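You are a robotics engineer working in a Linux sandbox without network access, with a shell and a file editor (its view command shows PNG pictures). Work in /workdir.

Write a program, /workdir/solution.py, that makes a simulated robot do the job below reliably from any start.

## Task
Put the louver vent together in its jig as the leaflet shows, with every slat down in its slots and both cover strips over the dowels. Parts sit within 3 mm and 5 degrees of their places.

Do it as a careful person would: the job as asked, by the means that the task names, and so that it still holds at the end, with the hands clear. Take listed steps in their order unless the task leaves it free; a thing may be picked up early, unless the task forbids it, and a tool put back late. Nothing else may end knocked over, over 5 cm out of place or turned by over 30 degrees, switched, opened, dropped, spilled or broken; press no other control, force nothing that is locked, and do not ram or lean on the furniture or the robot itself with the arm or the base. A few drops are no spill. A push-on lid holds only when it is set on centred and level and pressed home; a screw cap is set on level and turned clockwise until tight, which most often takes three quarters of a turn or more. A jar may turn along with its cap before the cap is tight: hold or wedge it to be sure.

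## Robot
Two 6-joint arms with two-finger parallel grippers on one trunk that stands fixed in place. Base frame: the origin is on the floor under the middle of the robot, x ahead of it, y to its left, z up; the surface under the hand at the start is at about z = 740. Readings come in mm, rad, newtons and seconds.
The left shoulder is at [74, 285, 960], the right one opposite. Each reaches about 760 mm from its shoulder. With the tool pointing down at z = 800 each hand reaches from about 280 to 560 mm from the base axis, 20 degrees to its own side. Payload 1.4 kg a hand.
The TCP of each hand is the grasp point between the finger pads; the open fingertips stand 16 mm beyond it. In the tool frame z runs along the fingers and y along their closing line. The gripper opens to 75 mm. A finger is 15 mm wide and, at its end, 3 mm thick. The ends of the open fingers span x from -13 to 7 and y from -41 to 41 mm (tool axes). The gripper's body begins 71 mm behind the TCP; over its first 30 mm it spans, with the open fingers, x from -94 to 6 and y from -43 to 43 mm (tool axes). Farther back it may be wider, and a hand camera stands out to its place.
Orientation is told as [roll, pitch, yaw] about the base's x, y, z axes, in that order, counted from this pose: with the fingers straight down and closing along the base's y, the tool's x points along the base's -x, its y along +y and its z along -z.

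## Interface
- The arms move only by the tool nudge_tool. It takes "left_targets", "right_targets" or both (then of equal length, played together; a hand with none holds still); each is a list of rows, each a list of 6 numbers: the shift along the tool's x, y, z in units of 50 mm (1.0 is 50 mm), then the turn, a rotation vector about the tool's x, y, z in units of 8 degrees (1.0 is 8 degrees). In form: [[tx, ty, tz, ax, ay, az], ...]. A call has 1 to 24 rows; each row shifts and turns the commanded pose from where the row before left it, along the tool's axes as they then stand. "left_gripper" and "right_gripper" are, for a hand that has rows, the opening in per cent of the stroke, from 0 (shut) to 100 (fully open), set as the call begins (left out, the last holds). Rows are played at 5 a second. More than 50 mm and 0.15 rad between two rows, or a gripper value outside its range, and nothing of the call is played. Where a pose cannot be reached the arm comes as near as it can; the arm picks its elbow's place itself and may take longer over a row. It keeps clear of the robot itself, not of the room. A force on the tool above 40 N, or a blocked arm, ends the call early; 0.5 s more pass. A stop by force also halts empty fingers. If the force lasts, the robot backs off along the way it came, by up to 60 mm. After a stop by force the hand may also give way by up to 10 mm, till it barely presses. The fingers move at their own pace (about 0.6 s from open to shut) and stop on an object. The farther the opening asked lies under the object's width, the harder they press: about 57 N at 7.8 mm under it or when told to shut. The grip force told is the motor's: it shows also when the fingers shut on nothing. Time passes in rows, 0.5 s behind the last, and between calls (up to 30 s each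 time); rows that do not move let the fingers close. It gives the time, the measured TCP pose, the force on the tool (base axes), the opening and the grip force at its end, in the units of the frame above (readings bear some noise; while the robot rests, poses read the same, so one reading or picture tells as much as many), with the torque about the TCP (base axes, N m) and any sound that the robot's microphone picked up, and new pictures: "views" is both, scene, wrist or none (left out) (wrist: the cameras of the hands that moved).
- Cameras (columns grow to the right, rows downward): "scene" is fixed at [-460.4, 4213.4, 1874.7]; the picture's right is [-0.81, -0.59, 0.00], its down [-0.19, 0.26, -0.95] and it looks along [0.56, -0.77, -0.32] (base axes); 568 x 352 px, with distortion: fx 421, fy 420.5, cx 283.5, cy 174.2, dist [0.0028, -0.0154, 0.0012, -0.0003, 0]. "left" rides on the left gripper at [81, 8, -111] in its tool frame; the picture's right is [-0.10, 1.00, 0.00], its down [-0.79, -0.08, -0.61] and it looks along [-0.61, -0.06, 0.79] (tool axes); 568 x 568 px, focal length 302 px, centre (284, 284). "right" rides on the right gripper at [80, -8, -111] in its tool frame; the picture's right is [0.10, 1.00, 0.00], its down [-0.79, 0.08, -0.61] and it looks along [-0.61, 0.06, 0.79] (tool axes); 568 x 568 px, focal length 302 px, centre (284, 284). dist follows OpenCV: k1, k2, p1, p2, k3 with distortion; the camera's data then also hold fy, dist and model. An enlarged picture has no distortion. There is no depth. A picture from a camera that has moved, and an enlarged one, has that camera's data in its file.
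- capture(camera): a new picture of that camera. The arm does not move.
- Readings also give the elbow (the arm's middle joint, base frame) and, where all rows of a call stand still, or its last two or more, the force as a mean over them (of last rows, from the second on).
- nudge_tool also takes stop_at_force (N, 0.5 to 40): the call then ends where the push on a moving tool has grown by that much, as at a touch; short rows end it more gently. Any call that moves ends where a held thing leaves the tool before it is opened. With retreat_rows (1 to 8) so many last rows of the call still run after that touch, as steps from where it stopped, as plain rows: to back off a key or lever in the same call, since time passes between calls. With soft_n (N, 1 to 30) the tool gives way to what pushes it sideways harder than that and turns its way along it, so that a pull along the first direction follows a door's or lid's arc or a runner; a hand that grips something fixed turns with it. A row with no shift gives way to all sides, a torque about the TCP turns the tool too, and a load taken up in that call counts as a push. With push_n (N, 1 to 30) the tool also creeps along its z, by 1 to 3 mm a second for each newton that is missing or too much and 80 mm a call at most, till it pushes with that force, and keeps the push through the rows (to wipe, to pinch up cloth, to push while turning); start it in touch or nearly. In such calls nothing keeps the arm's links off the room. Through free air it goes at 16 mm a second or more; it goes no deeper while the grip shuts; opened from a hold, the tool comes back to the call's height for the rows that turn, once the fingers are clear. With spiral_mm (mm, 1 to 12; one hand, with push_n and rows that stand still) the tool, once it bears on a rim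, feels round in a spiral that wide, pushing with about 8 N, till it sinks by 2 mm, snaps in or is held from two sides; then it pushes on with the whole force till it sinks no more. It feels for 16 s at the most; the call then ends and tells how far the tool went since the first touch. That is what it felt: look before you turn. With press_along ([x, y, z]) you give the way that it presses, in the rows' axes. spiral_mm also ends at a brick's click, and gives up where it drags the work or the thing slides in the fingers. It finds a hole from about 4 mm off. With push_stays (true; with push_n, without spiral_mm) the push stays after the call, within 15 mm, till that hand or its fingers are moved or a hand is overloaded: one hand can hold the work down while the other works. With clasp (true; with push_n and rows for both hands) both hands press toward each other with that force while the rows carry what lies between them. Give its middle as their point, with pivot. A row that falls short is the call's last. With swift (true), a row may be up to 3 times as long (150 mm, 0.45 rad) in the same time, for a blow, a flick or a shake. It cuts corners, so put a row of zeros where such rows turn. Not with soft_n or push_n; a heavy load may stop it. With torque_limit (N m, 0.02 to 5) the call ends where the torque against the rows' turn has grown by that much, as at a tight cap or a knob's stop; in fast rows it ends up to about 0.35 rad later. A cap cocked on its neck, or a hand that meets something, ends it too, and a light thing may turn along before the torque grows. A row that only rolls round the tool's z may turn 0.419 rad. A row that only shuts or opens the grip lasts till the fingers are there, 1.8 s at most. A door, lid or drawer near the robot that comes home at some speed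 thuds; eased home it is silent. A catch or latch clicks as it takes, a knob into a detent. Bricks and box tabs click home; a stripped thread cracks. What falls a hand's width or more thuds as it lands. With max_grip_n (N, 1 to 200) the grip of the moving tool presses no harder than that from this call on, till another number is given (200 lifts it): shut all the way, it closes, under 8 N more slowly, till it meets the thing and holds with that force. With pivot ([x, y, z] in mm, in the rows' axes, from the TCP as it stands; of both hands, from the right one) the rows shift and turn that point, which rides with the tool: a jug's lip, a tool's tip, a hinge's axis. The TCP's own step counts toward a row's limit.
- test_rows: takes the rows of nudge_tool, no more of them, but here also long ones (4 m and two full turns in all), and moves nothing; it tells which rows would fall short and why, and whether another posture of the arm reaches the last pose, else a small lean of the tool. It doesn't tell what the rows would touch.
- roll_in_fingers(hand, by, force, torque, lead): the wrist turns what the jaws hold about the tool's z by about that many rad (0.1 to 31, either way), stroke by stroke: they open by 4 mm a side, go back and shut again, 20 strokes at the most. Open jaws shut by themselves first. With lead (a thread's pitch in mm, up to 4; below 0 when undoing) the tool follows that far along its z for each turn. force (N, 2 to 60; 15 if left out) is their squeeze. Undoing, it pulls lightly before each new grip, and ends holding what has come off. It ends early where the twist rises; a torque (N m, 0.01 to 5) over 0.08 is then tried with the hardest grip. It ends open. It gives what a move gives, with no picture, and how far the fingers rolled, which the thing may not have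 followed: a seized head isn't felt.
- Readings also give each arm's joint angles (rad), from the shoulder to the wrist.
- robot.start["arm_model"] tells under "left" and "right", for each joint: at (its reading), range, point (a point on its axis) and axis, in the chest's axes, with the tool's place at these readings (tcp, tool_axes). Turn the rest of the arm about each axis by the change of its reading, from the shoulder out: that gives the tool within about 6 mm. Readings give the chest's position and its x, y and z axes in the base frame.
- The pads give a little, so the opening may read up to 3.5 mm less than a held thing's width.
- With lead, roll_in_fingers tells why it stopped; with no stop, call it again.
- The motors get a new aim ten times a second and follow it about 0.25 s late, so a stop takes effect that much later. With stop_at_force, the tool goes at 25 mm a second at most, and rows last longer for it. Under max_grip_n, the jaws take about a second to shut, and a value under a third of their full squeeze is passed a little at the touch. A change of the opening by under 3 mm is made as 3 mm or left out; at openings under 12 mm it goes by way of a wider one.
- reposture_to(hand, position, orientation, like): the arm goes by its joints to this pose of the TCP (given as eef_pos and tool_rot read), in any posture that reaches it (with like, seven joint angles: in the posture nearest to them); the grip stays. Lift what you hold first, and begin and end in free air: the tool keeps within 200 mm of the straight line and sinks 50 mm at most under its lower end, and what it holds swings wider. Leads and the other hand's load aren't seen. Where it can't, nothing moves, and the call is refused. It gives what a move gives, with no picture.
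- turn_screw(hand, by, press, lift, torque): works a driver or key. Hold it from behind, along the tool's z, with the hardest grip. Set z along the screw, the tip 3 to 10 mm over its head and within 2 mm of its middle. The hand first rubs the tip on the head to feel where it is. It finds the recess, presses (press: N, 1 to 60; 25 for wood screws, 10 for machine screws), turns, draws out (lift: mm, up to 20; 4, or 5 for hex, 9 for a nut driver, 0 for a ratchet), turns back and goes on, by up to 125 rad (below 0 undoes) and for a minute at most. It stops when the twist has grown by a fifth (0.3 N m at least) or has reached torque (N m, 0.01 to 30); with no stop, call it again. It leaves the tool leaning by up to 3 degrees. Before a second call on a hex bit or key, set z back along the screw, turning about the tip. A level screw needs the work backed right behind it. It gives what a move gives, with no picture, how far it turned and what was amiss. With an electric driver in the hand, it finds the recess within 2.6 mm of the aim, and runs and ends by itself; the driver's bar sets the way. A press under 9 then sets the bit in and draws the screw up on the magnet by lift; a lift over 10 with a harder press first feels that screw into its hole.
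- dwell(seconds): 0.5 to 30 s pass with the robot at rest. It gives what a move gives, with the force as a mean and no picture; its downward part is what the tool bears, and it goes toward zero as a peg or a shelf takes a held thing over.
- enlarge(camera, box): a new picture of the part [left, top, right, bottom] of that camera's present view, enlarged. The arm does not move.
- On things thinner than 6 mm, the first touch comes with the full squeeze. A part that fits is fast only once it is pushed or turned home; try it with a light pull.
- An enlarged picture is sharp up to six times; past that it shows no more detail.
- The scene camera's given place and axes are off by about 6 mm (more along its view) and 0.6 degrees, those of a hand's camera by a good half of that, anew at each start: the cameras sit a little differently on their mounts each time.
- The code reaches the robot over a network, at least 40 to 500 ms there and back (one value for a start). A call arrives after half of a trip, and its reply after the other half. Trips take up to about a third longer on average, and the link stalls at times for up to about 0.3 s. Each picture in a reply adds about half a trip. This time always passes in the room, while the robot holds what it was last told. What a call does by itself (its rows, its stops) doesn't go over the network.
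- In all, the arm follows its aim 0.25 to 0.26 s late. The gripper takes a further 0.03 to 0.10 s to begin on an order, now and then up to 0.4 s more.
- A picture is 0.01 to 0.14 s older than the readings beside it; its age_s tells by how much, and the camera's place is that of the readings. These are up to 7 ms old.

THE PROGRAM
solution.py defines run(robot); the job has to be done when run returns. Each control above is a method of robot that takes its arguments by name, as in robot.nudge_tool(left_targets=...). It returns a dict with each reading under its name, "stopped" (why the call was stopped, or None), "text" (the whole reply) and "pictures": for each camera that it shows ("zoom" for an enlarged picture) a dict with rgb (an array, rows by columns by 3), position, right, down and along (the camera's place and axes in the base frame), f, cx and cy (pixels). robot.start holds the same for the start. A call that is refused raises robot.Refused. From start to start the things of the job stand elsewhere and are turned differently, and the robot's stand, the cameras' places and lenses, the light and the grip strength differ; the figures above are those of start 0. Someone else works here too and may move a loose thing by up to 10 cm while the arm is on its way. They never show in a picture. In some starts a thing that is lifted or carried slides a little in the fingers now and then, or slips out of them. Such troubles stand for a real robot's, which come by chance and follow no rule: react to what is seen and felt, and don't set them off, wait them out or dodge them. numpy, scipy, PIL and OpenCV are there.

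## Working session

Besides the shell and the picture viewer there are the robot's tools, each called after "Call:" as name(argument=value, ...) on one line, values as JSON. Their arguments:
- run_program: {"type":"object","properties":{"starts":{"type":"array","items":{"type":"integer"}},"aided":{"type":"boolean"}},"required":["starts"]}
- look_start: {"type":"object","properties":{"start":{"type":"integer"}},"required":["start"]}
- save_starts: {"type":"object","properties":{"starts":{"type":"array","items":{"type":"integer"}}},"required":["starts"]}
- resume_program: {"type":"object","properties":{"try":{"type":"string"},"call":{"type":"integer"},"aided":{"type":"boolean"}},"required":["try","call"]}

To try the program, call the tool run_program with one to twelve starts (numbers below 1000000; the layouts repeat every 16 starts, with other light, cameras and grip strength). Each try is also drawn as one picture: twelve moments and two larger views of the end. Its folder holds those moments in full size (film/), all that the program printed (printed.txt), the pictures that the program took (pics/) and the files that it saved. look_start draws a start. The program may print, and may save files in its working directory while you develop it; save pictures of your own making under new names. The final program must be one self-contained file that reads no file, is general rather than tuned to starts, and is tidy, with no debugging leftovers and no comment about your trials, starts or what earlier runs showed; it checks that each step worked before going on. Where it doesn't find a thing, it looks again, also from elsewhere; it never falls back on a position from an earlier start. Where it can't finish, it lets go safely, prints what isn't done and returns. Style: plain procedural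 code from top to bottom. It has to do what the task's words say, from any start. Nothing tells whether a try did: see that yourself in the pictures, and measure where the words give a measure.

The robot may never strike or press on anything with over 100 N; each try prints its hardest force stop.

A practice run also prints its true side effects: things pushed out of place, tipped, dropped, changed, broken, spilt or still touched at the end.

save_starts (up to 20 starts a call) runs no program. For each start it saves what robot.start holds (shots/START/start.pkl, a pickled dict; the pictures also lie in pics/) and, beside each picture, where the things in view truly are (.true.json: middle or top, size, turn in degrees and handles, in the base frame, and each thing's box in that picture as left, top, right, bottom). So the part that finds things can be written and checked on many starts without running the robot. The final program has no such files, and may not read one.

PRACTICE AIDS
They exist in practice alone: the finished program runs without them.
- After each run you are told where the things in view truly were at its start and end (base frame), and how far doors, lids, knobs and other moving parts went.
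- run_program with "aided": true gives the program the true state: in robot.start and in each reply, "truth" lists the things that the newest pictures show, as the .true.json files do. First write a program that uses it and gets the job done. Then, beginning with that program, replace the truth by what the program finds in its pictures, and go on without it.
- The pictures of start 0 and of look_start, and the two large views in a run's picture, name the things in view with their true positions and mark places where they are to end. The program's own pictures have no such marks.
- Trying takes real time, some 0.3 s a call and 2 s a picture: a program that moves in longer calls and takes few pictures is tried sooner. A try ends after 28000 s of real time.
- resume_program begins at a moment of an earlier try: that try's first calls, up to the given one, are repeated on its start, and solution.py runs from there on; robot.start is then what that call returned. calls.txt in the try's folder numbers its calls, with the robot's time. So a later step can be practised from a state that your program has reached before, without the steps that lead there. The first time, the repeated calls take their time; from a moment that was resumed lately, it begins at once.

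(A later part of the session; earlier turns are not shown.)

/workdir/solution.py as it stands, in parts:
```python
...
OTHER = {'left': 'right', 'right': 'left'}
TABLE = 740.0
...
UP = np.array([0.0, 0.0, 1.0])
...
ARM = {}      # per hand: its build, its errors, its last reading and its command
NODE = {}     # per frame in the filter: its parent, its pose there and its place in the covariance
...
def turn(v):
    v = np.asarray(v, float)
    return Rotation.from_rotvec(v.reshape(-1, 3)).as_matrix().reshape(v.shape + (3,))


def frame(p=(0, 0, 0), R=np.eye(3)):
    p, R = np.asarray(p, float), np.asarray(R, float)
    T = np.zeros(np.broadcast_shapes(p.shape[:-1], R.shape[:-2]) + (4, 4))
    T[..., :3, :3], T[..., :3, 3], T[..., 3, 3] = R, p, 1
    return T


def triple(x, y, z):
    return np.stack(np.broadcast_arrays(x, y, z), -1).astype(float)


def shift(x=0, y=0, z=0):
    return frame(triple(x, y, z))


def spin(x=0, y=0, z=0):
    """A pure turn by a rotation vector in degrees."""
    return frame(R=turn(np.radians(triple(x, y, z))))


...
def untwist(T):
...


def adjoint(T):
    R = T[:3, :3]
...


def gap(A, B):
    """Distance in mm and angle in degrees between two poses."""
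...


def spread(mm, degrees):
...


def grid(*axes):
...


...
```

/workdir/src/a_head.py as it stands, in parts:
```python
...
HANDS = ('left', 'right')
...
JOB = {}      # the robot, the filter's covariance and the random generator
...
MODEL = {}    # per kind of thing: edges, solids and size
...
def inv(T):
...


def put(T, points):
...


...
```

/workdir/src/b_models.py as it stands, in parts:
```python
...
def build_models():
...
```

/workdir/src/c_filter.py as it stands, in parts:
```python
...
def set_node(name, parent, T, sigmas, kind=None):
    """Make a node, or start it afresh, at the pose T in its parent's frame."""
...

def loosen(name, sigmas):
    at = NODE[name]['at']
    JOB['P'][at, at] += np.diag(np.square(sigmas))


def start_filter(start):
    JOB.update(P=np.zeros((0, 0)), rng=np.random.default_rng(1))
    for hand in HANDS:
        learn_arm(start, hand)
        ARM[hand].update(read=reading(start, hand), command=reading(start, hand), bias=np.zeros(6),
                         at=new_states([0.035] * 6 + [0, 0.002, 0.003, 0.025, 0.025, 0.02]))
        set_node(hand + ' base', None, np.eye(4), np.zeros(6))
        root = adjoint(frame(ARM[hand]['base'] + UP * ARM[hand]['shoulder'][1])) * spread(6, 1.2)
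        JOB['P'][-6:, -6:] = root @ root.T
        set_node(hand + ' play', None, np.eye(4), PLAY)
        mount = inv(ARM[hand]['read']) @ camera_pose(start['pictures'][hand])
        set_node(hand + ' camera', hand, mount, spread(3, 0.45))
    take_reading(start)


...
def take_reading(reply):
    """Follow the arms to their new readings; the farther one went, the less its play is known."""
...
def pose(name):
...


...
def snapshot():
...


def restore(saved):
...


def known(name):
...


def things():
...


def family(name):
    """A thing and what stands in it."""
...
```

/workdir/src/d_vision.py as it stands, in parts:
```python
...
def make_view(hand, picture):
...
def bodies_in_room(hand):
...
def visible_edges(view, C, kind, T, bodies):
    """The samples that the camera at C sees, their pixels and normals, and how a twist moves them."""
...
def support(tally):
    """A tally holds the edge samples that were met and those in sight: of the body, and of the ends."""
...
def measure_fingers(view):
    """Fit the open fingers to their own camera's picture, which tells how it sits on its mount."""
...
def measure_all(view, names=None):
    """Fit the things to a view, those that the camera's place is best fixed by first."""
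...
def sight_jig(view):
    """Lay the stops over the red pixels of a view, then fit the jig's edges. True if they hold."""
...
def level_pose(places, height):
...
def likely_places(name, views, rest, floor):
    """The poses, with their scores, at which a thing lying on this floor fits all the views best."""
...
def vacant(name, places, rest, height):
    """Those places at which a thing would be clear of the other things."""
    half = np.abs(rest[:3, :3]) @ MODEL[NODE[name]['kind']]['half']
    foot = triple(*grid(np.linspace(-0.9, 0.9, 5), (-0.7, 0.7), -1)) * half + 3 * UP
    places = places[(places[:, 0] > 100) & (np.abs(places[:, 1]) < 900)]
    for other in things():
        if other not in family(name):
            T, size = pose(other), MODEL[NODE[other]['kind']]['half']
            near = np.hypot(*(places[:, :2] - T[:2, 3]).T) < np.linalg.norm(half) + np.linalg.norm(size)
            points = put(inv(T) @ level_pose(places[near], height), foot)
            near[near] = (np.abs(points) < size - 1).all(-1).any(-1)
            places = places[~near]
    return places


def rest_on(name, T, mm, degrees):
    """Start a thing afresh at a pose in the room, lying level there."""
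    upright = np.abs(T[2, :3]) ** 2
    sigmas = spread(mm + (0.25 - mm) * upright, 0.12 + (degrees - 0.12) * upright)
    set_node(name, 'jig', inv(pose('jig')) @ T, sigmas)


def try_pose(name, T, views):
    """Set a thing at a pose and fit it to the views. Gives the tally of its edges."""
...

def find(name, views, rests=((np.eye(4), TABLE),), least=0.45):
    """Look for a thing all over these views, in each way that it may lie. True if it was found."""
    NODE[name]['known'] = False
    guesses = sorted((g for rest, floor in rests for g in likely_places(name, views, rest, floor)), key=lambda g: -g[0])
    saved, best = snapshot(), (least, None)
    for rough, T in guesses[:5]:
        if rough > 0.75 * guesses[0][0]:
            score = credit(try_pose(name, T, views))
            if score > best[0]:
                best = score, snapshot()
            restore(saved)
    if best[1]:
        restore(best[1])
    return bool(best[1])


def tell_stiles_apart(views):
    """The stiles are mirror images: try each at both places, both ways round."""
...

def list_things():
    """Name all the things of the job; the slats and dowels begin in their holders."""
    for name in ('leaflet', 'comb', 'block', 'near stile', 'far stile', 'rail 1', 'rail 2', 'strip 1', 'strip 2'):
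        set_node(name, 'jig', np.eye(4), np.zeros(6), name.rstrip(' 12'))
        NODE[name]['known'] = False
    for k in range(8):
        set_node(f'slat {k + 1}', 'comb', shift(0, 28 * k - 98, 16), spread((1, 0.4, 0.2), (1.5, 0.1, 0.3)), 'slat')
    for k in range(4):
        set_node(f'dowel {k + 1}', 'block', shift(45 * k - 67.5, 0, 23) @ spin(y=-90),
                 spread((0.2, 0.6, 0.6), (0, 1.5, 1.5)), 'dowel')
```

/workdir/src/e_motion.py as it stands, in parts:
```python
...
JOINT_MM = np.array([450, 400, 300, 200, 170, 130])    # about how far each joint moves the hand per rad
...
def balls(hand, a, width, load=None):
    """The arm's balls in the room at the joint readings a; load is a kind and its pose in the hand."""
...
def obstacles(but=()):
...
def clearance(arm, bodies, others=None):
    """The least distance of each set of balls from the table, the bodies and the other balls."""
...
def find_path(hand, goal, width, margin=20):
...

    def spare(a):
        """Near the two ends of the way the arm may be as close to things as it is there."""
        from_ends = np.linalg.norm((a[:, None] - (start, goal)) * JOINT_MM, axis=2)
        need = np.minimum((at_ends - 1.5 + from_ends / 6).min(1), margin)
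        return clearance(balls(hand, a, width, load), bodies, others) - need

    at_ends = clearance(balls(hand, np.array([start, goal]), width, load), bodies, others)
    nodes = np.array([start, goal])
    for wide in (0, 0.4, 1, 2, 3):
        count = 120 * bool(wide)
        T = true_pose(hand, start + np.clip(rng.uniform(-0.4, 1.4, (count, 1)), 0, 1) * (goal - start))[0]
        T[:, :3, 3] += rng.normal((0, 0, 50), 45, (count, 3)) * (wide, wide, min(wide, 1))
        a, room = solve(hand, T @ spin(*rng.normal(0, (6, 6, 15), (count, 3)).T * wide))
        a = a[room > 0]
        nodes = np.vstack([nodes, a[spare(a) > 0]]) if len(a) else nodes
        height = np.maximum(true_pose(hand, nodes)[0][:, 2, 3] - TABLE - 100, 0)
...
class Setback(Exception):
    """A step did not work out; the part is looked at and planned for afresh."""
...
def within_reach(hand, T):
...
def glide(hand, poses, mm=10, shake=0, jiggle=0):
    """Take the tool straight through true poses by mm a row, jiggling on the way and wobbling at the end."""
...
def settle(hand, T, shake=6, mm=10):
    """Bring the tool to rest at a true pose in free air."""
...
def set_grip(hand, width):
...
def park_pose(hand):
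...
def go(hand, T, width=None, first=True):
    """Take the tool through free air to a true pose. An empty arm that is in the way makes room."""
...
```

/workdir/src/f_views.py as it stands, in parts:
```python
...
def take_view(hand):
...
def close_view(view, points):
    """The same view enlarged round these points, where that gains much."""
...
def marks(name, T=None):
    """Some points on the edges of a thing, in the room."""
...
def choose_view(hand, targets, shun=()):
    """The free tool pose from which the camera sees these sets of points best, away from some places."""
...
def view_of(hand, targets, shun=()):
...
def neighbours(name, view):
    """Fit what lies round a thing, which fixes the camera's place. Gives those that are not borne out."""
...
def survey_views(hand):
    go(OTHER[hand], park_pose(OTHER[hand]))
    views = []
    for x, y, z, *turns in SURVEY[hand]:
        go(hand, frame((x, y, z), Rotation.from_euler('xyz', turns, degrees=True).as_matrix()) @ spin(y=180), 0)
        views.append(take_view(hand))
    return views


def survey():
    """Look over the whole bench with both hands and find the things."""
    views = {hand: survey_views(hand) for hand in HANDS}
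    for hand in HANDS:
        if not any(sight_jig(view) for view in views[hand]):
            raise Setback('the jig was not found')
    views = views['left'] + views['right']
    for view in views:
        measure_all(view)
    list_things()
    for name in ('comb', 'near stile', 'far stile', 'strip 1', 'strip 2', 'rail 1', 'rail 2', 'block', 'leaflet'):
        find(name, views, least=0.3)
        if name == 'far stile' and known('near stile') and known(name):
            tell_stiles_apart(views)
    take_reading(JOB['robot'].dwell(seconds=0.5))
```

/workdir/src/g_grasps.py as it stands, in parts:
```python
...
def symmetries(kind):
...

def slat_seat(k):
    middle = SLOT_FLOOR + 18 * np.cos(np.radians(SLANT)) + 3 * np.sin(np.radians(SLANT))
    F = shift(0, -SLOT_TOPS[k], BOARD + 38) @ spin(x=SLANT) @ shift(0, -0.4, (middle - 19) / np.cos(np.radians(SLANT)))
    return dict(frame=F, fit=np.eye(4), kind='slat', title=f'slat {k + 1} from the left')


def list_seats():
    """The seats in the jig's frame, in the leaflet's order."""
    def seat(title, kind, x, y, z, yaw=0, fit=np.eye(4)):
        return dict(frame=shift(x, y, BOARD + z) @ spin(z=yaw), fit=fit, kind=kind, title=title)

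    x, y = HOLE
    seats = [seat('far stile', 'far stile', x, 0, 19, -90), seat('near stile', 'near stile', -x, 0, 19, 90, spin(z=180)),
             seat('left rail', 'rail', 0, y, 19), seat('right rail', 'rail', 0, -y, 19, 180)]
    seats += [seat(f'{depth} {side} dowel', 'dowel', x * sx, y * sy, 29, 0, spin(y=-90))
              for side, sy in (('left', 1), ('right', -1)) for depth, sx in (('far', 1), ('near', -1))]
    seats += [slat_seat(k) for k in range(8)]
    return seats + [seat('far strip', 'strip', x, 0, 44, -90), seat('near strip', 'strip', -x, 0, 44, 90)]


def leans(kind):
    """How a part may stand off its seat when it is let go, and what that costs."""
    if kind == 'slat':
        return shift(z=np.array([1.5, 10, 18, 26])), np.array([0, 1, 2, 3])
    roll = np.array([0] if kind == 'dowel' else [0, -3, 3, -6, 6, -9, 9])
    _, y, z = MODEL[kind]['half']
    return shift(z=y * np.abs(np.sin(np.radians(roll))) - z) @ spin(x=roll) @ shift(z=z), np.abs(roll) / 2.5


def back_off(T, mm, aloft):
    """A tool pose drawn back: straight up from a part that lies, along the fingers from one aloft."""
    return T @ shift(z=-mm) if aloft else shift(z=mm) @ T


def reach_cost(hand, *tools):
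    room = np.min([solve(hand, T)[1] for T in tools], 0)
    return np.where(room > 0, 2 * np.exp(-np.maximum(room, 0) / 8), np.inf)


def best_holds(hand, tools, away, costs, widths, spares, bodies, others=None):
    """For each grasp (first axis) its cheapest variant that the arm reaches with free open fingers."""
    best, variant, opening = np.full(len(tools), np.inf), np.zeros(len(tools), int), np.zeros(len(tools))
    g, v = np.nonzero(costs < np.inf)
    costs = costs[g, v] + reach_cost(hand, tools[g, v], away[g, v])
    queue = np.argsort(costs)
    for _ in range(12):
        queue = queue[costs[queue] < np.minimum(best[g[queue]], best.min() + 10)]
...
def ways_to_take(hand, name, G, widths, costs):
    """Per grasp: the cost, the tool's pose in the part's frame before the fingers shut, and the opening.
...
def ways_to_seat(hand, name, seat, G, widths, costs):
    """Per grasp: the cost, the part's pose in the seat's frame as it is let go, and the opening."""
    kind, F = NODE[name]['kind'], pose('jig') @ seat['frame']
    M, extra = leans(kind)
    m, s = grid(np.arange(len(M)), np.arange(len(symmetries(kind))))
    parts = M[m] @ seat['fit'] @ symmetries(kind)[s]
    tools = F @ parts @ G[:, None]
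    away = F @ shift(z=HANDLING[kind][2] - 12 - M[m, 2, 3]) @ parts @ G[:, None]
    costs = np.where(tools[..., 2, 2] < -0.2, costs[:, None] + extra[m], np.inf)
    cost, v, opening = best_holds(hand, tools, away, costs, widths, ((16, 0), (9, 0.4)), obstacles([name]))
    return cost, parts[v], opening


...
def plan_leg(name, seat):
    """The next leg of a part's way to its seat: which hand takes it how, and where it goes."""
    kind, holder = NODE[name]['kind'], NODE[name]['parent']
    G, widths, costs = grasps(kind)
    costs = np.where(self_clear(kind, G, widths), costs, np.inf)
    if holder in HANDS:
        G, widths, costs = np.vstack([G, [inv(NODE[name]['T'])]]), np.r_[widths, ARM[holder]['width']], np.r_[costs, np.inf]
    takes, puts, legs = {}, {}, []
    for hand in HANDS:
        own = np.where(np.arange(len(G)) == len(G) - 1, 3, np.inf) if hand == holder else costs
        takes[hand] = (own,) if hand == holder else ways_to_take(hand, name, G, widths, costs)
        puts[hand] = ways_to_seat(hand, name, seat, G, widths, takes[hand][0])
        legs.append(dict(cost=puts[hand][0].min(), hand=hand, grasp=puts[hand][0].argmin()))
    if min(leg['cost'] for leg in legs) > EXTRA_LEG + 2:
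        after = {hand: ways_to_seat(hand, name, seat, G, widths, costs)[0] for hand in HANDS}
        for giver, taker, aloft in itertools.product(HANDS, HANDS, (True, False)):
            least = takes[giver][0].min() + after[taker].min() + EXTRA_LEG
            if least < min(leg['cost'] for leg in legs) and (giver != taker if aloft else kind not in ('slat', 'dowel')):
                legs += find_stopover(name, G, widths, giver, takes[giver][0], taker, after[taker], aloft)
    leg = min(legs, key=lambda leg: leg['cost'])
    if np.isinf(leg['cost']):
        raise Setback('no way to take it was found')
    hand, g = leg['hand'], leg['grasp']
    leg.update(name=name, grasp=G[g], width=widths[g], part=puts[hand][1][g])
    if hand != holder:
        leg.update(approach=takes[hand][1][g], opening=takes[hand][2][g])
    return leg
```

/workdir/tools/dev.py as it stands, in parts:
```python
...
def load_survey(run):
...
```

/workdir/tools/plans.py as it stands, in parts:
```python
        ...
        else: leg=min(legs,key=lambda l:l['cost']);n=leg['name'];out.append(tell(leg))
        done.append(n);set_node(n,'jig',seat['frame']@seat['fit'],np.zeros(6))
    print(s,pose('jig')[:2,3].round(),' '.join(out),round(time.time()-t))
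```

```bash
cd /workdir; python3 - <<'E'
s=open('src/d_vision.py').read()
a=s.index('    places = places[(places[:, 0] > 100)');b=s.index('def rest_on')
s=s[:a]+'''    places = places[(places[:, 0] > 100) & (np.abs(places[:, 1]) < 900)]
    for T, kind in obstacles(family(name)):
        size = MODEL[kind]['half']
        near = np.hypot(*(places[:, :2] - T[:2, 3]).T) < np.linalg.norm(half) + np.linalg.norm(size)
        points = put(inv(T) @ level_pose(places[near], height), foot)
        near[near] = (np.abs(points) < size - 1).all(-1).any(-1)
        places = places[~near]
    return places


'''+s[b:]
open('src/d_vision.py','w').write(s)
E
cat > /tmp/t.py <<'E'
exec(open('/workdir/tools/dev.py').read())
_c=credit
def credit(t):
    CR.append(round(_c(t),2));return _c(t)
def survey_log(run):
    global CR
    L,V=load_survey(run);take_reading(L[0])
    for h in HANDS: measure_fingers(make_view(h,L[0]['pictures'][h]))
    sight_jig(V[0]);sight_jig(V[7])
    for v in V: measure_all(v)
    list_things();o=[]
    for n in ('comb','near stile','far stile','strip 1','strip 2','rail 1','rail 2','block','leaflet'):
        CR=[]
        if not find(n,V,least=.3): print('missing',n)
        o.append(max(CR))
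        if n=='far stile': tell_stiles_apart(V)
    print(run,np.array(o),np.array(CR),pose('leaflet')[:2,3]-pose('jig')[:2,3])
    take_reading(L[-1])
for s in map(int,sys.argv[1:]):
    survey_log(f'008_start{s}');pickle.dump((snapshot(),JOB['reply']),open(f'/tmp/state{s}.pkl','wb'))
E
cp /tmp/t.py tools/states.py
python3 /tmp/t.py 8 9 10 11 > /tmp/a.txt & python3 /tmp/t.py 12 13 14 15 >/tmp/b.txt; wait; cat /tmp/a.txt /tmp/b.txt; python3 tools/plans.py 9 11
```

```text
008_start8 [0.83 0.67 0.32 0.82 0.8  0.74 0.74 0.66 0.63] [0.63 0.57 0.55 0.54] [313.48  19.89]
008_start9 [0.75 0.75 0.79 0.81 0.76 0.72 0.65 0.55 0.75] [0.75 0.64 0.58 0.59 0.57] [353.93  78.2 ]
008_start10 [0.79 0.69 0.74 0.78 0.78 0.68 0.66 0.58 0.74] [0.74 0.58 0.56 0.56] [355.55 -63.47]
008_start11 [0.86 0.76 0.76 0.83 0.76 0.86 0.7  0.68 0.75] [0.75 0.6  0.6  0.59 0.58] [373.27 105.11]
008_start12 [0.84 0.65 0.69 0.75 0.69 0.87 0.78 0.61 0.74] [0.74 0.58 0.63 0.51 0.51] [350.65 -12.87]
008_start13 [0.77 0.5  0.46 0.65 0.57 0.69 0.66 0.6  0.72] [0.72 0.6  0.56] [374.9   -1.23]
008_start14 [0.81 0.73 0.74 0.79 0.73 0.77 0.77 0.61 0.72] [0.72 0.64 0.6  0.55 0.59] [348.77  42.63]
008_start15 [0.74 0.57 0.62 0.69 0.62 0.67 0.66 0.62 0.67] [0.67 0.62 0.02 0.59 0.48] [349.28  79.3 ]
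9 [406.  28.] L0(-23,12) L0(-1,0) R2(-0,45) R4(-1,0)~23 R3 R1 R0 R0 R0(-1,0) R0(-1,0) R0(-1,0) R0(-1,0) R0(-1,0) R0(-12,0) R0(-1,12) R6(-1,12)^26 L1(-23,12) L1(-1,12) 4
11 [411.  81.] L0(-1,12) L0(-1,0) R8(-31,35)^3 R4(-1,0)~23 R4 R1 R0 R0 R0(-1,0) R0(-1,0) R0(-1,0) R0(-1,0) R0(-1,0) R0(-12,0) R0(-1,12) R6(-1,12)^26 L1(-23,12) L1(-23,24) 4
```

```bash
cd /workdir; python3 - <<'E'
s=open('src/c_filter.py').read()
s=s.replace('''def loosen(name, sigmas):
    at = NODE[name]['at']
    JOB['P'][at, at] += np.diag(np.square(sigmas))
''','''def loosen(name, sigmas, about=np.eye(4)):
    """Add doubt to a node, told in a frame that has the given pose in the node's own."""
    at, root = NODE[name]['at'], adjoint(about) * sigmas
    JOB['P'][at, at] += root @ root.T
''')
s=s.replace('''        root = adjoint(frame(ARM[hand]['base'] + UP * ARM[hand]['shoulder'][1])) * spread(6, 1.2)
        JOB['P'][-6:, -6:] = root @ root.T
''','''        loosen(hand + ' base', spread(6, 1.2), frame(ARM[hand]['base'] + UP * ARM[hand]['shoulder'][1]))
''')
open('src/c_filter.py','w').write(s)

s=open('src/d_vision.py').read()
a=s.index('def find(name');b=s.index('def list_things')
s=s[:a]+'''def find(names, views, rests=((np.eye(4), TABLE),), least=0.45):
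    """Look all over these views for things, in each way that they may lie, and keep the best find."""
    saved, best = snapshot(), (least, None)
    for name in names:
        guesses = [guess for rest, floor in rests for guess in likely_places(name, views, rest, floor)]
        guesses.sort(key=lambda guess: -guess[0])
        for rough, T in guesses[:5]:
            if rough > 0.75 * guesses[0][0]:
                score = credit(try_pose(name, T, views))
                if score > best[0]:
                    best = score, snapshot()
                restore(saved)
    if best[1]:
        restore(best[1])
    return bool(best[1])


'''+s[b:]
open('src/d_vision.py','w').write(s)

s=open('src/e_motion.py').read()
a=s.index('    def spare(a):');b=s.index('    nodes = np.array([start, goal])')
s=s[:a]+'''    def distances(a):
        arms = balls(hand, a, width, load)
        return np.c_[clearance(arms, bodies, others), clearance(arms, []) - 50]

    def spare(a):
        """Near the two ends of the way the arm may be as close to things, and as low, as it is there."""
        from_ends = np.linalg.norm((a[:, None] - (start, goal)) * JOINT_MM, axis=2)
        return (distances(a) - np.minimum((at_ends - 2 + from_ends[..., None] / 6).min(1), margin)).min(1)

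    at_ends = distances(np.array([start, goal]))
'''+s[b:]
open('src/e_motion.py','w').write(s)

s=open('src/f_views.py').read()
a=s.index('def survey():')
s=s[:a]+'''def survey():
    """Look over the whole bench with both hands and find the things."""
    views = {hand: survey_views(hand) for hand in HANDS}
    for hand in HANDS:
        if not any(sight_jig(view) for view in views[hand]):
            raise Setback('the jig was not found')
    views = views['left'] + views['right']
    for view in views:
        measure_all(view)
    list_things()
    stiles = ['near stile', 'far stile']
    for names in (['comb'], stiles, stiles, ['strip 1'], ['strip 2'], ['rail 1'], ['rail 2'], ['block'], ['leaflet']):
        find([name for name in names if not known(name)], views, least=0.35)
    take_reading(JOB['robot'].dwell(seconds=0.5))


def ways_to_lie(name):
    """The turns and the floors in which a thing may have come to rest."""
    kind = NODE[name]['kind']
    if kind in ('comb', 'block', 'leaflet'):
        return [(np.eye(4), TABLE)]
    rolls = {'slat': [90], 'dowel': [0], 'strip': [0]}.get(kind, [0, 90, 180, 270])
    return [(spin(x=roll), TABLE + floor) for roll in rolls for floor in (0, BOARD + PAD[2], BOARD + 38)]


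def search(name):
    """Look for a lost thing round its last place, from several sides, and then all over the bench."""
    last, views, eyes = pose(name)[:3, 3], [], []
    area = triple(*grid(*np.linspace(-1, 1, 5)[None].repeat(2, 0), 0)) * (MODEL[NODE[name]['kind']]['half'][0] / 2 + 90)
    area = area + (*last[:2], TABLE + 70)
    hands = sorted((h for h in HANDS if not ARM[h]['holds']), key=lambda h: np.linalg.norm(ARM[h]['base'] - last))
    for count, least in enumerate((None, 0.6, 0.55, 0.4)):
        if count < 3:
            fresh = [view_of(hands[0], [area], eyes)]
            eyes.append(pose(hands[0] + ' camera')[:3, 3])
        else:
            fresh = [view for hand in hands for view in survey_views(hand)]
        for view in fresh:
            neighbours(name, view)
        views += fresh
        found = least and find([name], views, ways_to_lie(name), least)
        take_reading(fresh[-1]['reply'])
        if found:
            return
    raise Setback(f'the {name} was not found')
'''
s=s.replace("    go(OTHER[hand], park_pose(OTHER[hand]))\n    views = []","    views = []")
open('src/f_views.py','w').write(s)

s=open('src/g_grasps.py').read()
s=s.replace("np.where(np.arange(len(G)) == len(G) - 1, 3, np.inf) if hand == holder else costs\n        takes[hand] = (own,) if hand == holder else ways_to_take(hand, name, G, widths, costs)",
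"np.where(np.arange(len(G)) == len(G) - 1, 0, np.inf)\n        takes[hand] = (own,) if hand == holder else ways_to_take(hand, name, G, widths, costs + 5 * (holder in HANDS))")
s=s.replace("leg.update(name=name, grasp=G[g], width=widths[g], part=puts[hand][1][g])","leg.update(name=name, grasp=G[g], width=widths[g], part=puts[hand][1][g], release=puts[hand][2][g])")
a=s.index('def slat_seat');b=s.index('def leans')
s=s[:a]+'''def list_seats():
    """The seats in the jig's frame, in the leaflet's order, each with the points of others that it hangs on."""
    seats = {}

    def seat(title, kind, F, anchors=(), fit=np.eye(4)):
        anchors = [(seats[other], np.array(point, float)) for other, *point in anchors]
        seats[title] = dict(title=title, kind=kind, frame=shift(z=BOARD) @ F, fit=fit, anchors=anchors, name=None)

    x, y = HOLE
    depths, sides = (('far', x), ('near', -x)), (('left', y), ('right', -y))
    for depth, X in depths:
        seat(depth + ' stile', depth + ' stile', shift(X, 0, 19) @ spin(z=-90 * np.sign(X)), fit=spin(z=180 * (X < 0)))
    for side, Y in sides:
        seat(side + ' rail', 'rail', shift(0, Y, 19) @ spin(z=180 * (Y < 0)), [(d + ' stile', X, Y, 30) for d, X in depths])
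    for (side, Y), (depth, X) in itertools.product(sides, depths):
        seat(f'{depth} {side} dowel', 'dowel', shift(X, Y, 29), [(side + ' rail', X, Y, 50)], spin(y=-90))
    sunk = (19 - SLOT_FLOOR - 3 * np.sin(np.radians(SLANT))) / np.cos(np.radians(SLANT)) - 18
    for k, top in enumerate(SLOT_TOPS):
        seat(f'slat {k + 1} from the left', 'slat', shift(0, -top, 38) @ spin(x=SLANT) @ shift(0, -0.4, -sunk),
             [(d + ' stile', X, -top, 50) for d, X in depths])
    for depth, X in depths:
        seat(depth + ' strip', 'strip', shift(X, 0, 44) @ spin(z=-90 * np.sign(X)),
             [(f'{depth} {side} dowel', X, Y, 68) for side, Y in sides])
    return list(seats.values())


def seat_frame(seat):
    """A seat's frame in the room, moved with the parts that it hangs on."""
    F = seat['frame']
    moves = [put(NODE[other['name']]['T'] @ inv(other['frame'] @ other['fit']), [point])[0] - point
             for other, point in seat['anchors']]
    if moves:
        F = shift(*np.mean(moves, 0)[:2]) @ F
    if len(moves) == 2:
        span = seat['anchors'][1][1] - seat['anchors'][0][1]
        F = frame(F[:3, 3], turn(UP * np.cross(span, moves[1] - moves[0])[2] / (span @ span)) @ F[:3, :3])
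    return pose('jig') @ F


'''+s[b:]
s=s.replace("kind, F = NODE[name]['kind'], pose('jig') @ seat['frame']","kind, F = NODE[name]['kind'], seat_frame(seat)")
open('src/g_grasps.py','w').write(s)
s=open('tools/plans.py').read()
s=s.replace("done.append(n);","done.append(n);seat['name']=n;")
open('tools/plans.py','w').write(s)
E
cat > src/h_job.py <<'E'


# ---------------------------------------------------------------- taking and placing
# The way into each seat, in the seat's frame: rows of x, then y and z of the end that goes in first
# and y and z of the other end. Each part feels along what it meets, so the rows overshoot a little.

STILE_WAY = (168, [(4, -4, 32, -4, 32), (4, -4, 18, -4, 28), (4, -4, 7, -4, 18), (-3.5, -4, 7, -4, 18),
                   (-3.5, -4, 6.5, -4, 6.5), (0, 3.5, 6, 3.5, 6), (0, 1.5, 0, 1.5, 0)])
WAY_IN = {
    'near stile': STILE_WAY, 'far stile': STILE_WAY,
    'rail': (82, [(3.5, 4, 45, 4, 45), (3.5, 4, 26, 4, 33), (3.5, 4, 14.5, 4, 23), (-3.5, 4, 14.5, 4, 23),
                  (-3.5, 4, 14, 4, 14), (0, -3.5, 14, -3.5, 14), (0, -1, 0, -1, 0)]),
    'dowel': (100, [(0, 0, 55, 0, 55), (0, 0, 44, 0, 44), (0, 0, 32, 0, 32), (0, 0, 0, 0, 0)]),
    'slat': (87, [(3.5, 14, 58, 14, 58), (3.5, 5, 45, 5, 56), (3.5, -1.4, 37, 3, 48), (-3, -1.5, 36, 3, 47),
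                  (-3, -1.5, 35, 3, 42.5), (-3, -1.5, 34, -1.5, 36), (0, -0.5, 26, -0.5, 26), (0, 0, 0, 0, 0)]),
    'strip': (149, [(0, 0, 36, 0, 36), (0, 0, 26, 0, 26), (0, 0, 14, 0, 14), (0, 0, 0, 0, 0)])}
PADS = shift(-3, 0, 8)


def way_in(kind, lift, mirrored):
    half, rows = WAY_IN[kind]
    x, y1, z1, y2, z2 = np.array(rows, float).T
    z1, z2, sign = np.maximum(z1 - lift, 0), np.maximum(z2 - lift, 0), -1 if mirrored else 1
    slope = sign * np.degrees(0.5 / half)
    return shift(sign * x, (y1 + y2) / 2, (z1 + z2) / 2) @ spin(0, slope * (z1 - z2), slope * (y2 - y1))


def borne_out(tally, least=0.42):
    return support(tally) > least and tally[1, 0] + 1.5 > 0.8 * least * tally[1, 1]


def refit(name, views, doubts, about=np.eye(4), loose=None):
    """Fit a thing anew, allowing it more and more to have moved. True if the views bear a fit out."""
    saved, best = snapshot(), (0, None)
    for k, doubt in enumerate(doubts):
        loosen(loose or name, doubt, about)
        tally = sum(measure_all(view, [name])[name] for view in views)
        if borne_out(tally) and credit(tally) - 0.03 * k > best[0]:
            best = credit(tally) - 0.03 * k, snapshot()
        restore(saved)
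        if best[0] > 0.7:
            break
    if best[1]:
        restore(best[1])
    take_reading(views[-1]['reply'])
    return bool(best[1])


def refit_in_hand(name, views):
    """A held part can slide on the pads and swing about them."""
    doubts = [spread((mm, 0.1, mm), (0.2, degrees, 0.2)) for mm, degrees in ((0.7, 0.7), (4, 4), (14, 12))]
    return refit(name, views, doubts, inv(NODE[name]['T']) @ PADS)


def views_on(hand, name, points=()):
    """This hand's view as it stands, enlarged too if the part is small in it; its neighbours are fitted."""
    views = [take_view(hand)]
    neighbours(name, views[0])
    for view in close_view(views[0], np.vstack([marks(name), *points])):
        neighbours(name, view)
        views = [view]
    return views


def forget(name):
    """Take a thing as lost; a slat or dowel that stood in its holder is lost with it."""
    holder = NODE[name]['parent']
    NODE[holder if holder in ('comb', 'block') else name]['known'] = False


def let_go(hand, width):
    """Open the fingers; the part is then taken to be where they held it."""
    name = ARM[hand]['holds']
    set_node(name, 'jig', inv(pose('jig')) @ pose(name), spread(1, 0.5))
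    ARM[hand]['holds'] = None
    set_grip(hand, max(width, 13))


def take(leg):
    """Look at the part from just over it, grip it and lift it."""
    hand, name = leg['hand'], leg['name']
    holder = NODE[name]['parent']
    aloft = holder in HANDS
    go(hand, back_off(pose(name) @ leg['approach'], 70, aloft), leg['opening'])
    views = views_on(hand, name)
    if aloft:
        there = refit_in_hand(name, views)
    else:
        there = refit(name, views, [spread(0.7, 0.3), spread(3, 1.5)], loose=holder if holder != 'jig' else name)
    if not there:
        if not aloft:
            forget(name)
        raise Setback(f'the {name} was not where it had been')
    settle(hand, within_reach(hand, back_off(pose(name) @ leg['approach'], 30, aloft)))
    glide(hand, [pose(name) @ leg['approach']], 5, shake=2)
    set_grip(hand, 0)
    if ARM[hand]['width'] < leg['width'] - 4.2:
        set_grip(hand, leg['opening'])
        glide(hand, [back_off(pose(hand), 60, aloft)])
        if not aloft:
            forget(name)
        raise Setback(f'the fingers missed the {name}')
    askew = min(gap(leg['approach'], S @ leg['grasp'])[1] for S in symmetries(NODE[name]['kind'])) / 10
    set_node(name, hand, inv(leg['grasp']), spread(0.3, 0.5))
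    loosen(name, spread((1.5 + askew, 0, 1.5 + askew), (0.5, 1 + askew, 0.3)), leg['grasp'] @ PADS)
    ARM[hand]['holds'] = name
    if aloft:
        ARM[holder]['holds'] = None
        set_grip(holder, ARM[holder]['width'] + 20)
        glide(holder, [back_off(pose(holder), 55, True)])
    else:
        glide(hand, [back_off(pose(hand), 25, False)], 4, jiggle=1)
        settle(hand, within_reach(hand, back_off(pose(name) @ leg['grasp'], 35, False)))
    refit_in_hand(name, [take_view(hand)])


def leave(leg):
    """Bring the held part to its stopover: hold it out to the other hand, or set it on the table."""
    hand, name = leg['hand'], leg['name']
    T = leg['stopover'] @ leg['grasp']
    if leg['aloft']:
        go(hand, T)
        settle(hand, T)
        return
    go(hand, back_off(T, 40, False))
    refit_in_hand(name, [view_of(OTHER[hand], [marks(name)])])
    T = leg['stopover'] @ inv(NODE[name]['T'])
    settle(hand, back_off(T, 20, False))
    glide(hand, [back_off(T, -8, False)], 3)
    let_go(hand, leg['width'] + 18)
    glide(hand, [back_off(T, 60, False)])


def surroundings(seat):
    """Points of the jig and of the seated parts close to a seat."""
    points = np.vstack([put(pose(n), MODEL[NODE[n]['kind']]['edges'][:, :3]) for n in ['jig'] + JOB['seated']])
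    local = put(inv(seat_frame(seat) @ seat['fit']), points)
    near = np.flatnonzero((np.abs(local) < MODEL[seat['kind']]['half'] + 25).all(1) & (points[:, 2] > TABLE + BOARD + 5))
    return points[near[::len(near) // 60 + 1]]


def off_seat(name, seat, part=None):
    """How far the two ends of a part lie from their places, in the seat's axes."""
    half = MODEL[seat['kind']]['half'][0]
    ends = triple([-half, half], 0, 0)
    have = put(inv(seat_frame(seat)) @ pose(name), ends)
    want = put(seat['fit'] if part is None else part, ends)
    return min((have - want, have[::-1] - want), key=np.linalg.norm)


def put_in(leg, seat, attempt):
    """Carry the held part over its seat, work it in while the other hand watches, and let go."""
    hand, name, part, kind = leg['hand'], leg['name'], leg['part'], seat['kind']
    way = way_in(kind, part[2, 3] if kind == 'slat' else 0, attempt % 2)

    def tool(offset):
        return seat_frame(seat) @ offset @ part @ inv(NODE[name]['T'])

    go(hand, tool(way[0]))
    settle(hand, tool(way[0]))
    around = surroundings(seat)
    go(OTHER[hand], choose_view(OTHER[hand], [marks(name), around], JOB['eyes']), 0)
    JOB['eyes'].append(pose(OTHER[hand] + ' camera')[:3, 3])
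    if not refit_in_hand(name, views_on(OTHER[hand], name, [around]) + views_on(hand, name, [around])):
        raise Setback(f'the {name} was not seen in the hand')
    settle(hand, tool(way[1]), 4, 5)
    glide(hand, tool(way[2:]), 1.5, jiggle=1 + 0.4 * attempt)
    press = 7 if kind in ('near stile', 'far stile', 'rail') else 4 * (kind != 'slat')
    glide(hand, [tool(shift(z=-press) @ way[-1])], 2, shake=2)
    for depth, jiggle in ((10, 3), (18, 5)):
        if off_seat(name, seat, part)[:, 2].max() > 2.5:
            glide(hand, [tool(shift(z=-depth)), tool(shift(z=-press) @ way[-1])], 0.8, shake=2, jiggle=jiggle)
    refit_in_hand(name, views_on(OTHER[hand], name, [around]))
    if off_seat(name, seat, part)[:, 2].max() > (8 if kind in ('slat', 'dowel', 'strip') else 4):
        glide(hand, [tool(way[1]), tool(way[0])], 3, jiggle=1.5)
        raise Setback(f'the {name} did not go in')
    out = seat_frame(seat)[:3, 2]
    let_go(hand, leg['release'])
    glide(hand, [frame(out * 25) @ pose(hand), frame(out * 35 + UP * 30) @ pose(hand)], 6)


def push_home(hand, name, seat):
    """Press a part that stands too high down into its seat with the shut fingertips."""
    F, half = seat_frame(seat), MODEL[seat['kind']]['half']
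    top, high = (np.abs(seat['fit'][2, :3]) @ half), off_seat(name, seat)[:, 2]
    along = 0 if seat['kind'] == 'dowel' else np.clip((high[1] - high[0]) / 10, -0.6, 0.6) * half[0]
    R = pose(hand)[:3, :3]
    tip = min(triple([-8.4, 7], 0, 16), key=lambda corner: F[:3, 2] @ R @ corner) if abs(R[:, 0] @ F[:3, 2]) > 0.1 else (0, 0, 16)
    over, down = (frame(put(F, [(along, 0, top + z)])[0] - R @ tip, R) for z in (high.max() + 10, -5))
    set_grip(hand, 0)
    settle(hand, over, 4)
    glide(hand, [down], 1.5, shake=2, jiggle=0.7)
    glide(hand, [over, back_off(over, 40, False)], 6)


def check_seat(hand, name, seat):
    """Look whether a part that was let go sits in its seat, and press it home if it stands proud."""
    for _ in range(3):
        views = views_on(OTHER[hand], name, [surroundings(seat)]) + views_on(hand, name)
        F = seat_frame(seat)
        set_node(name, 'jig', inv(pose('jig')) @ F @ seat['fit'], spread(0.5, 0.2))
        tilt = np.degrees(1 / MODEL[seat['kind']]['half'][0])
        doubts = [spread((mm, mm, z), (2 * mm, tilt * z / 2, tilt * mm)) for mm, z in ((0.7, 0.7), (1.5, 8), (3, 22))]
        if not refit(name, views, doubts, inv(seat['fit'])):
            forget(name)
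            raise Setback(f'the {name} was not seen in its seat')
        off = off_seat(name, seat)
        if np.abs(off[:, :2]).max() > 4:
            break
        if off[:, 2].max() < 2:
            return
        push_home(hand, name, seat)
    raise Setback(f'the {name} is off its seat')


# ---------------------------------------------------------------- the job

def next_leg(seat):
    """Plan for the part of this kind that is in a hand, astray or else the handiest."""
    spare = [n for n, node in NODE.items() if node['kind'] == seat['kind'] and n not in JOB['seated']]
    held = [n for n in spare if NODE[n]['parent'] in HANDS]
    for name in [] if held else spare:
        while not known(name):
            search(name if NODE[name]['parent'] == 'jig' else NODE[name]['parent'])
    astray = [n for n in spare if NODE[n]['parent'] == 'jig']
    legs, why = [], None
    for name in held or astray or sorted({spare[0], spare[-1]}):
        try:
            legs.append(plan_leg(name, seat))
        except Setback as setback:
            why = setback
    if not legs:
        raise why
    return min(legs, key=lambda leg: leg['cost'])


def notice_drops():
    for hand in HANDS:
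        name = ARM[hand]['holds']
        if name and ARM[hand]['width'] < 1.2:
            let_go(hand, 0)
            forget(name)


def fill(seat):
    """Get a part into this seat. Gives None, or why it could not be done."""
    setbacks, JOB['eyes'] = [], []
    for _ in range(24):
        try:
            notice_drops()
            leg = next_leg(seat)
            if 'approach' in leg:
                take(leg)
            elif 'stopover' in leg:
                leave(leg)
            else:
                put_in(leg, seat, len(JOB['eyes']))
                check_seat(leg['hand'], leg['name'], seat)
                seat['name'] = leg['name']
                JOB['seated'].append(leg['name'])
                return None
        except Setback as setback:
            setbacks.append(setback)
            if len(setbacks) > 7:
                break
    return setbacks[-1] if setbacks else 'it took too many steps'


def run(robot):
    JOB.update(robot=robot, seated=[])
    build_models()
    start_filter(robot.start)
    for hand in HANDS:
        measure_fingers(make_view(hand, robot.start['pictures'][hand]))
    survey()
    for seat in list_seats():
        why = fill(seat)
        if why:
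            print(f'Not done: the {seat["title"]} and what follows it; {why}.')
            break
    for hand in HANDS:
        go(hand, park_pose(hand))
E
cat > tools/trace.py <<'E'
# development tail: wraps the program's functions, writes trace.txt, overlay pictures and a replay log
import pickle,time,os,traceback
np.set_printoptions(precision=1,suppress=True,linewidth=200)
TR=dict(f=None,n=0,calls=0,views=0,t0=time.time(),log=[],stop=globals().get('STOP_AFTER'),pics=True,quiet=0)
def note(*a):
    print(f"[{TR['calls']}]",*a,file=TR['f'],flush=True)
def _draw(v,names=None):
    im=np.clip(np.exp(v['log'])-12,0,255)[...,::-1]/255.;im=(255*im**.8).astype(np.uint8)
    im=cv2.resize(im,None,fx=1.5,fy=1.5,interpolation=cv2.INTER_CUBIC);C=pose(v['hand']+' camera');B=bodies_in_room(v['hand'])
    for n in things():
        if n in('comb','block'):continue
        e,uv,nn,J=visible_edges(v,C,NODE[n]['kind'],pose(n),B)
        for p in (uv+.5)*1.5-.5: cv2.circle(im,tuple((p*16).astype(int).tolist()),18,(255,0,255) if names and n in names else (0,255,0),-1,cv2.LINE_AA,4)
    cv2.imwrite(f"v{v['id']:03d}.jpg",im[::-1,::-1],[1,85])
def _wrap(name,before=None,after=None):
    f=globals()[name]
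    def g(*a,**k):
        c=before(*a,**k) if before else None
        try: r=f(*a,**k)
        except Setback as e:
            if not getattr(e,'told',0): e.told=1;note('SETBACK in',name,':',e)
            raise
        if after: after(r,c,*a,**k)
        return r
    globals()[name]=g
def _tell(leg):
    G=leg['grasp'];k=NODE[leg['name']]['kind']
    o=f"{leg['name']} {leg['hand']} cost {leg['cost']:.1f} tip {put(G,[(0,0,16)])[0]} z {G[:3,2].round(2).tolist()}"
    if 'approach' in leg: o+=f" open {leg['opening']:.0f} askew {min(gap(leg['approach'],S@G)[1] for S in symmetries(k)):.0f}"
    return o+(f" stop {leg['stopover'][:3,3]} aloft {leg['aloft']}" if 'stopover' in leg else f" lift {leg['part'][2,3]:.1f} rel {leg['release']:.0f}")
def _dt(A,B): d=untwist(inv(A)@B);return np.r_[d[:3],np.degrees(d[3:])]
def _mv(r,c,*a): TR['views']+=1;r['id']=TR['views']
_wrap('make_view',after=_mv)
_wrap('next_leg',after=lambda r,c,s:note('LEG',_tell(r)))
def _rf(r,c,name,views,*a,**k):
    s=snapshot();t=[measure_all(v,[name])[name] for v in views];restore(s)
    note('  refit',name,r,'v',[v['id'] for v in views],'moved',_dt(c,NODE[name]['T']),'tally',*[x.round().astype(int).ravel().tolist() for x in t])
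    if TR['pics']:
        for v in views: take_reading(v['reply']);_draw(v,[name])
    restore(s)
_wrap('refit',lambda name,*a,**k:NODE[name]['T'],_rf)
_wrap('settle',lambda *a,**k:TR['calls'],lambda r,c,h,T,*a,**k:note('  settle',h[0],TR['calls']-c,_dt(T,pose(h))) if TR['calls']-c>2 or gap(T,pose(h))[0]>1 else 0)
_wrap('set_grip',after=lambda r,c,h,w:note(f"  grip {h[0]} {w:.0f} -> {ARM[h]['width']} {JOB['reply'][h+'_grip_force']}N"))
_wrap('off_seat',after=lambda r,c,*a:note('  off',r.ravel()))
def _fd(r,c,names,views,*a,**k):
    note('  find',names,r,[(n,pose(n)[:3,3].round().tolist(),round(np.degrees(np.arctan2(pose(n)[1,0],pose(n)[0,0])))) for n in names if known(n)],'v',views[0]['id'],views[-1]['id'])
    if len(views)<5 and TR['pics']:
        s=snapshot()
        for v in views: take_reading(v['reply']);_draw(v,names)
        restore(s)
_wrap('find',after=_fd)
for _n in('take','leave','put_in','check_seat','go','glide','choose_view','plan_leg'): _wrap(_n)
for _n in('search','push_home'): _wrap(_n,lambda *a,_n=_n:note(' ',_n,[x for x in a if isinstance(x,str)]))
class _Stop(BaseException): pass
def _fb(seat):
    pickle.dump((snapshot(),JOB['reply'],JOB['rng'],JOB['seated'],TR['calls'],TR['views']),open(f"state{len(JOB['seated']):02d}.pkl",'wb'))
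    if TR['stop'] is not None and len(JOB['seated'])>=TR['stop']: raise _Stop()
    note('SEAT',len(JOB['seated']),seat['title'],f"t={time.time()-TR['t0']:.0f} cpu={time.process_time():.0f}")
_wrap('fill',_fb)
class _Robot:
    def __init__(s,r): s.r=r;s.start=r.start;s.file=open('log.pkl','wb');s.keep('start',{},r.start)
    def keep(s,n,k,q):
        q=dict(q)
        if q.get('pictures'): q['pictures']={c:dict(p,rgb=cv2.imencode('.png',np.asarray(p['rgb']))[1]) for c,p in q['pictures'].items() if c!='scene'}
        pickle.dump((n,k,q),s.file);s.file.flush()
    def __getattr__(s,n):
        if n=='Refused': return s.r.Refused
        def f(**k):
            q=getattr(s.r,n)(**k);TR['calls']+=1;s.keep(n,k,q)
            if q.get('stopped'): note('  STOPPED',q['stopped'])
            for l in q['text'].split('\n'):
                if 'reach' in l or 'sound' in l or 'hear' in l: note('  TEXT',l[:200])
            return q
        return f
_run=run
def run(robot):
    TR['f']=TR['f'] or open('trace.txt','w')
    try: _run(robot if getattr(robot,'replay',0) is True else _Robot(robot))
    except _Stop: pass
    except Exception: note(traceback.format_exc());print(traceback.format_exc()[-300:])
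    note('END',len(JOB['seated']),f"t={time.time()-TR['t0']:.0f} cpu={time.process_time():.0f}");print('seated',len(JOB['seated']))
E
cat > tools/build.sh <<'E'
#!/bin/bash
# build.sh [stop_after|clean]
cd /workdir; cat src/*.py > solution.py
if [ "$1" != clean ]; then echo "STOP_AFTER=${1:-None}" >> solution.py; cat tools/trace.py >> solution.py; fi
python3 -m py_compile solution.py && wc -l solution.py
E
chmod +x tools/build.sh; tools/build.sh 4; python3 -m pyflakes solution.py 2>/dev/null | head
```

```text
1919 solution.py
```

Call:
run_program(starts=[14], aided=true)

```text
start 14: the program ran to its end; ended at 439 s after 180 calls; force stops 0; side effects: lv rail is still touched; picture: runs/009_start14/film.png
truly, at the start (base frame, mm): slotted stile middle [361.0, 310.0, 759.0], turned -4.0 degrees; short rail middle [458.0, -300.0, 759.0], turned -91.0 degrees; cover strip middle [377.0, 443.0, 746.0], turned -1.0 degrees; slotted stile middle [390.0, 379.0, 759.0], turned -1.0 degrees; short rail middle [635.0, -261.0, 759.0], turned -118.0 degrees; cover strip middle [421.0, 541.0, 746.0], turned -167.0 degrees; louver slat middle [200.0, -233.0, 766.0], turned 178.0 degrees; louver slat middle [228.0, -235.0, 766.0], turned 176.0 degrees; louver slat middle [256.0, -237.0, 766.0], turned 176.0 degrees; louver slat middle [284.0, -239.0, 766.0], turned 178.0 degrees; louver slat middle [312.0, -241.0, 766.0], turned 178.0 degrees; louver slat middle [340.0, -243.0, 766.0], turned 176.0 degrees; louver slat middle [368.0, -245.0, 766.0], turned 178.0 degrees; louver slat middle [396.0, -247.0, 766.0], turned 178.0 degrees; dowel middle [235.0, -383.0, 774.0], turned -93.0 degrees; dowel middle [280.0, -385.0, 774.0], turned -93.0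 degrees
truly, at the end (base frame, mm): slotted stile middle [259.0, 70.0, 771.0], turned -90.0 degrees; short rail middle [458.0, -300.0, 759.0], turned -91.0 degrees; cover strip middle [377.0, 443.0, 746.0], turned -1.0 degrees; slotted stile middle [461.0, 70.0, 771.0], turned -90.0 degrees; short rail middle [317.0, -338.0, 942.0], turned -179.0 degrees; cover strip middle [421.0, 541.0, 746.0], turned -167.0 degrees; louver slat middle [200.0, -233.0, 766.0], turned 178.0 degrees; louver slat middle [228.0, -235.0, 766.0], turned 176.0 degrees; louver slat middle [256.0, -237.0, 766.0], turned 176.0 degrees; louver slat middle [284.0, -239.0, 766.0], turned 178.0 degrees; louver slat middle [312.0, -241.0, 766.0], turned 178.0 degrees; louver slat middle [368.0, -245.0, 766.0], turned 178.0 degrees; louver slat middle [396.0, -247.0, 766.0], turned 178.0 degrees; dowel middle [235.0, -383.0, 774.0], turned -93.0 degrees; dowel block middle [303.0, -386.0, 751.0], turned -93.0 degrees; slat comb middle [298.0, -240.0, 750.0], turned -94.0 degrees
Not done: the left rail and what follows it; there is no free way.
seated 2
```

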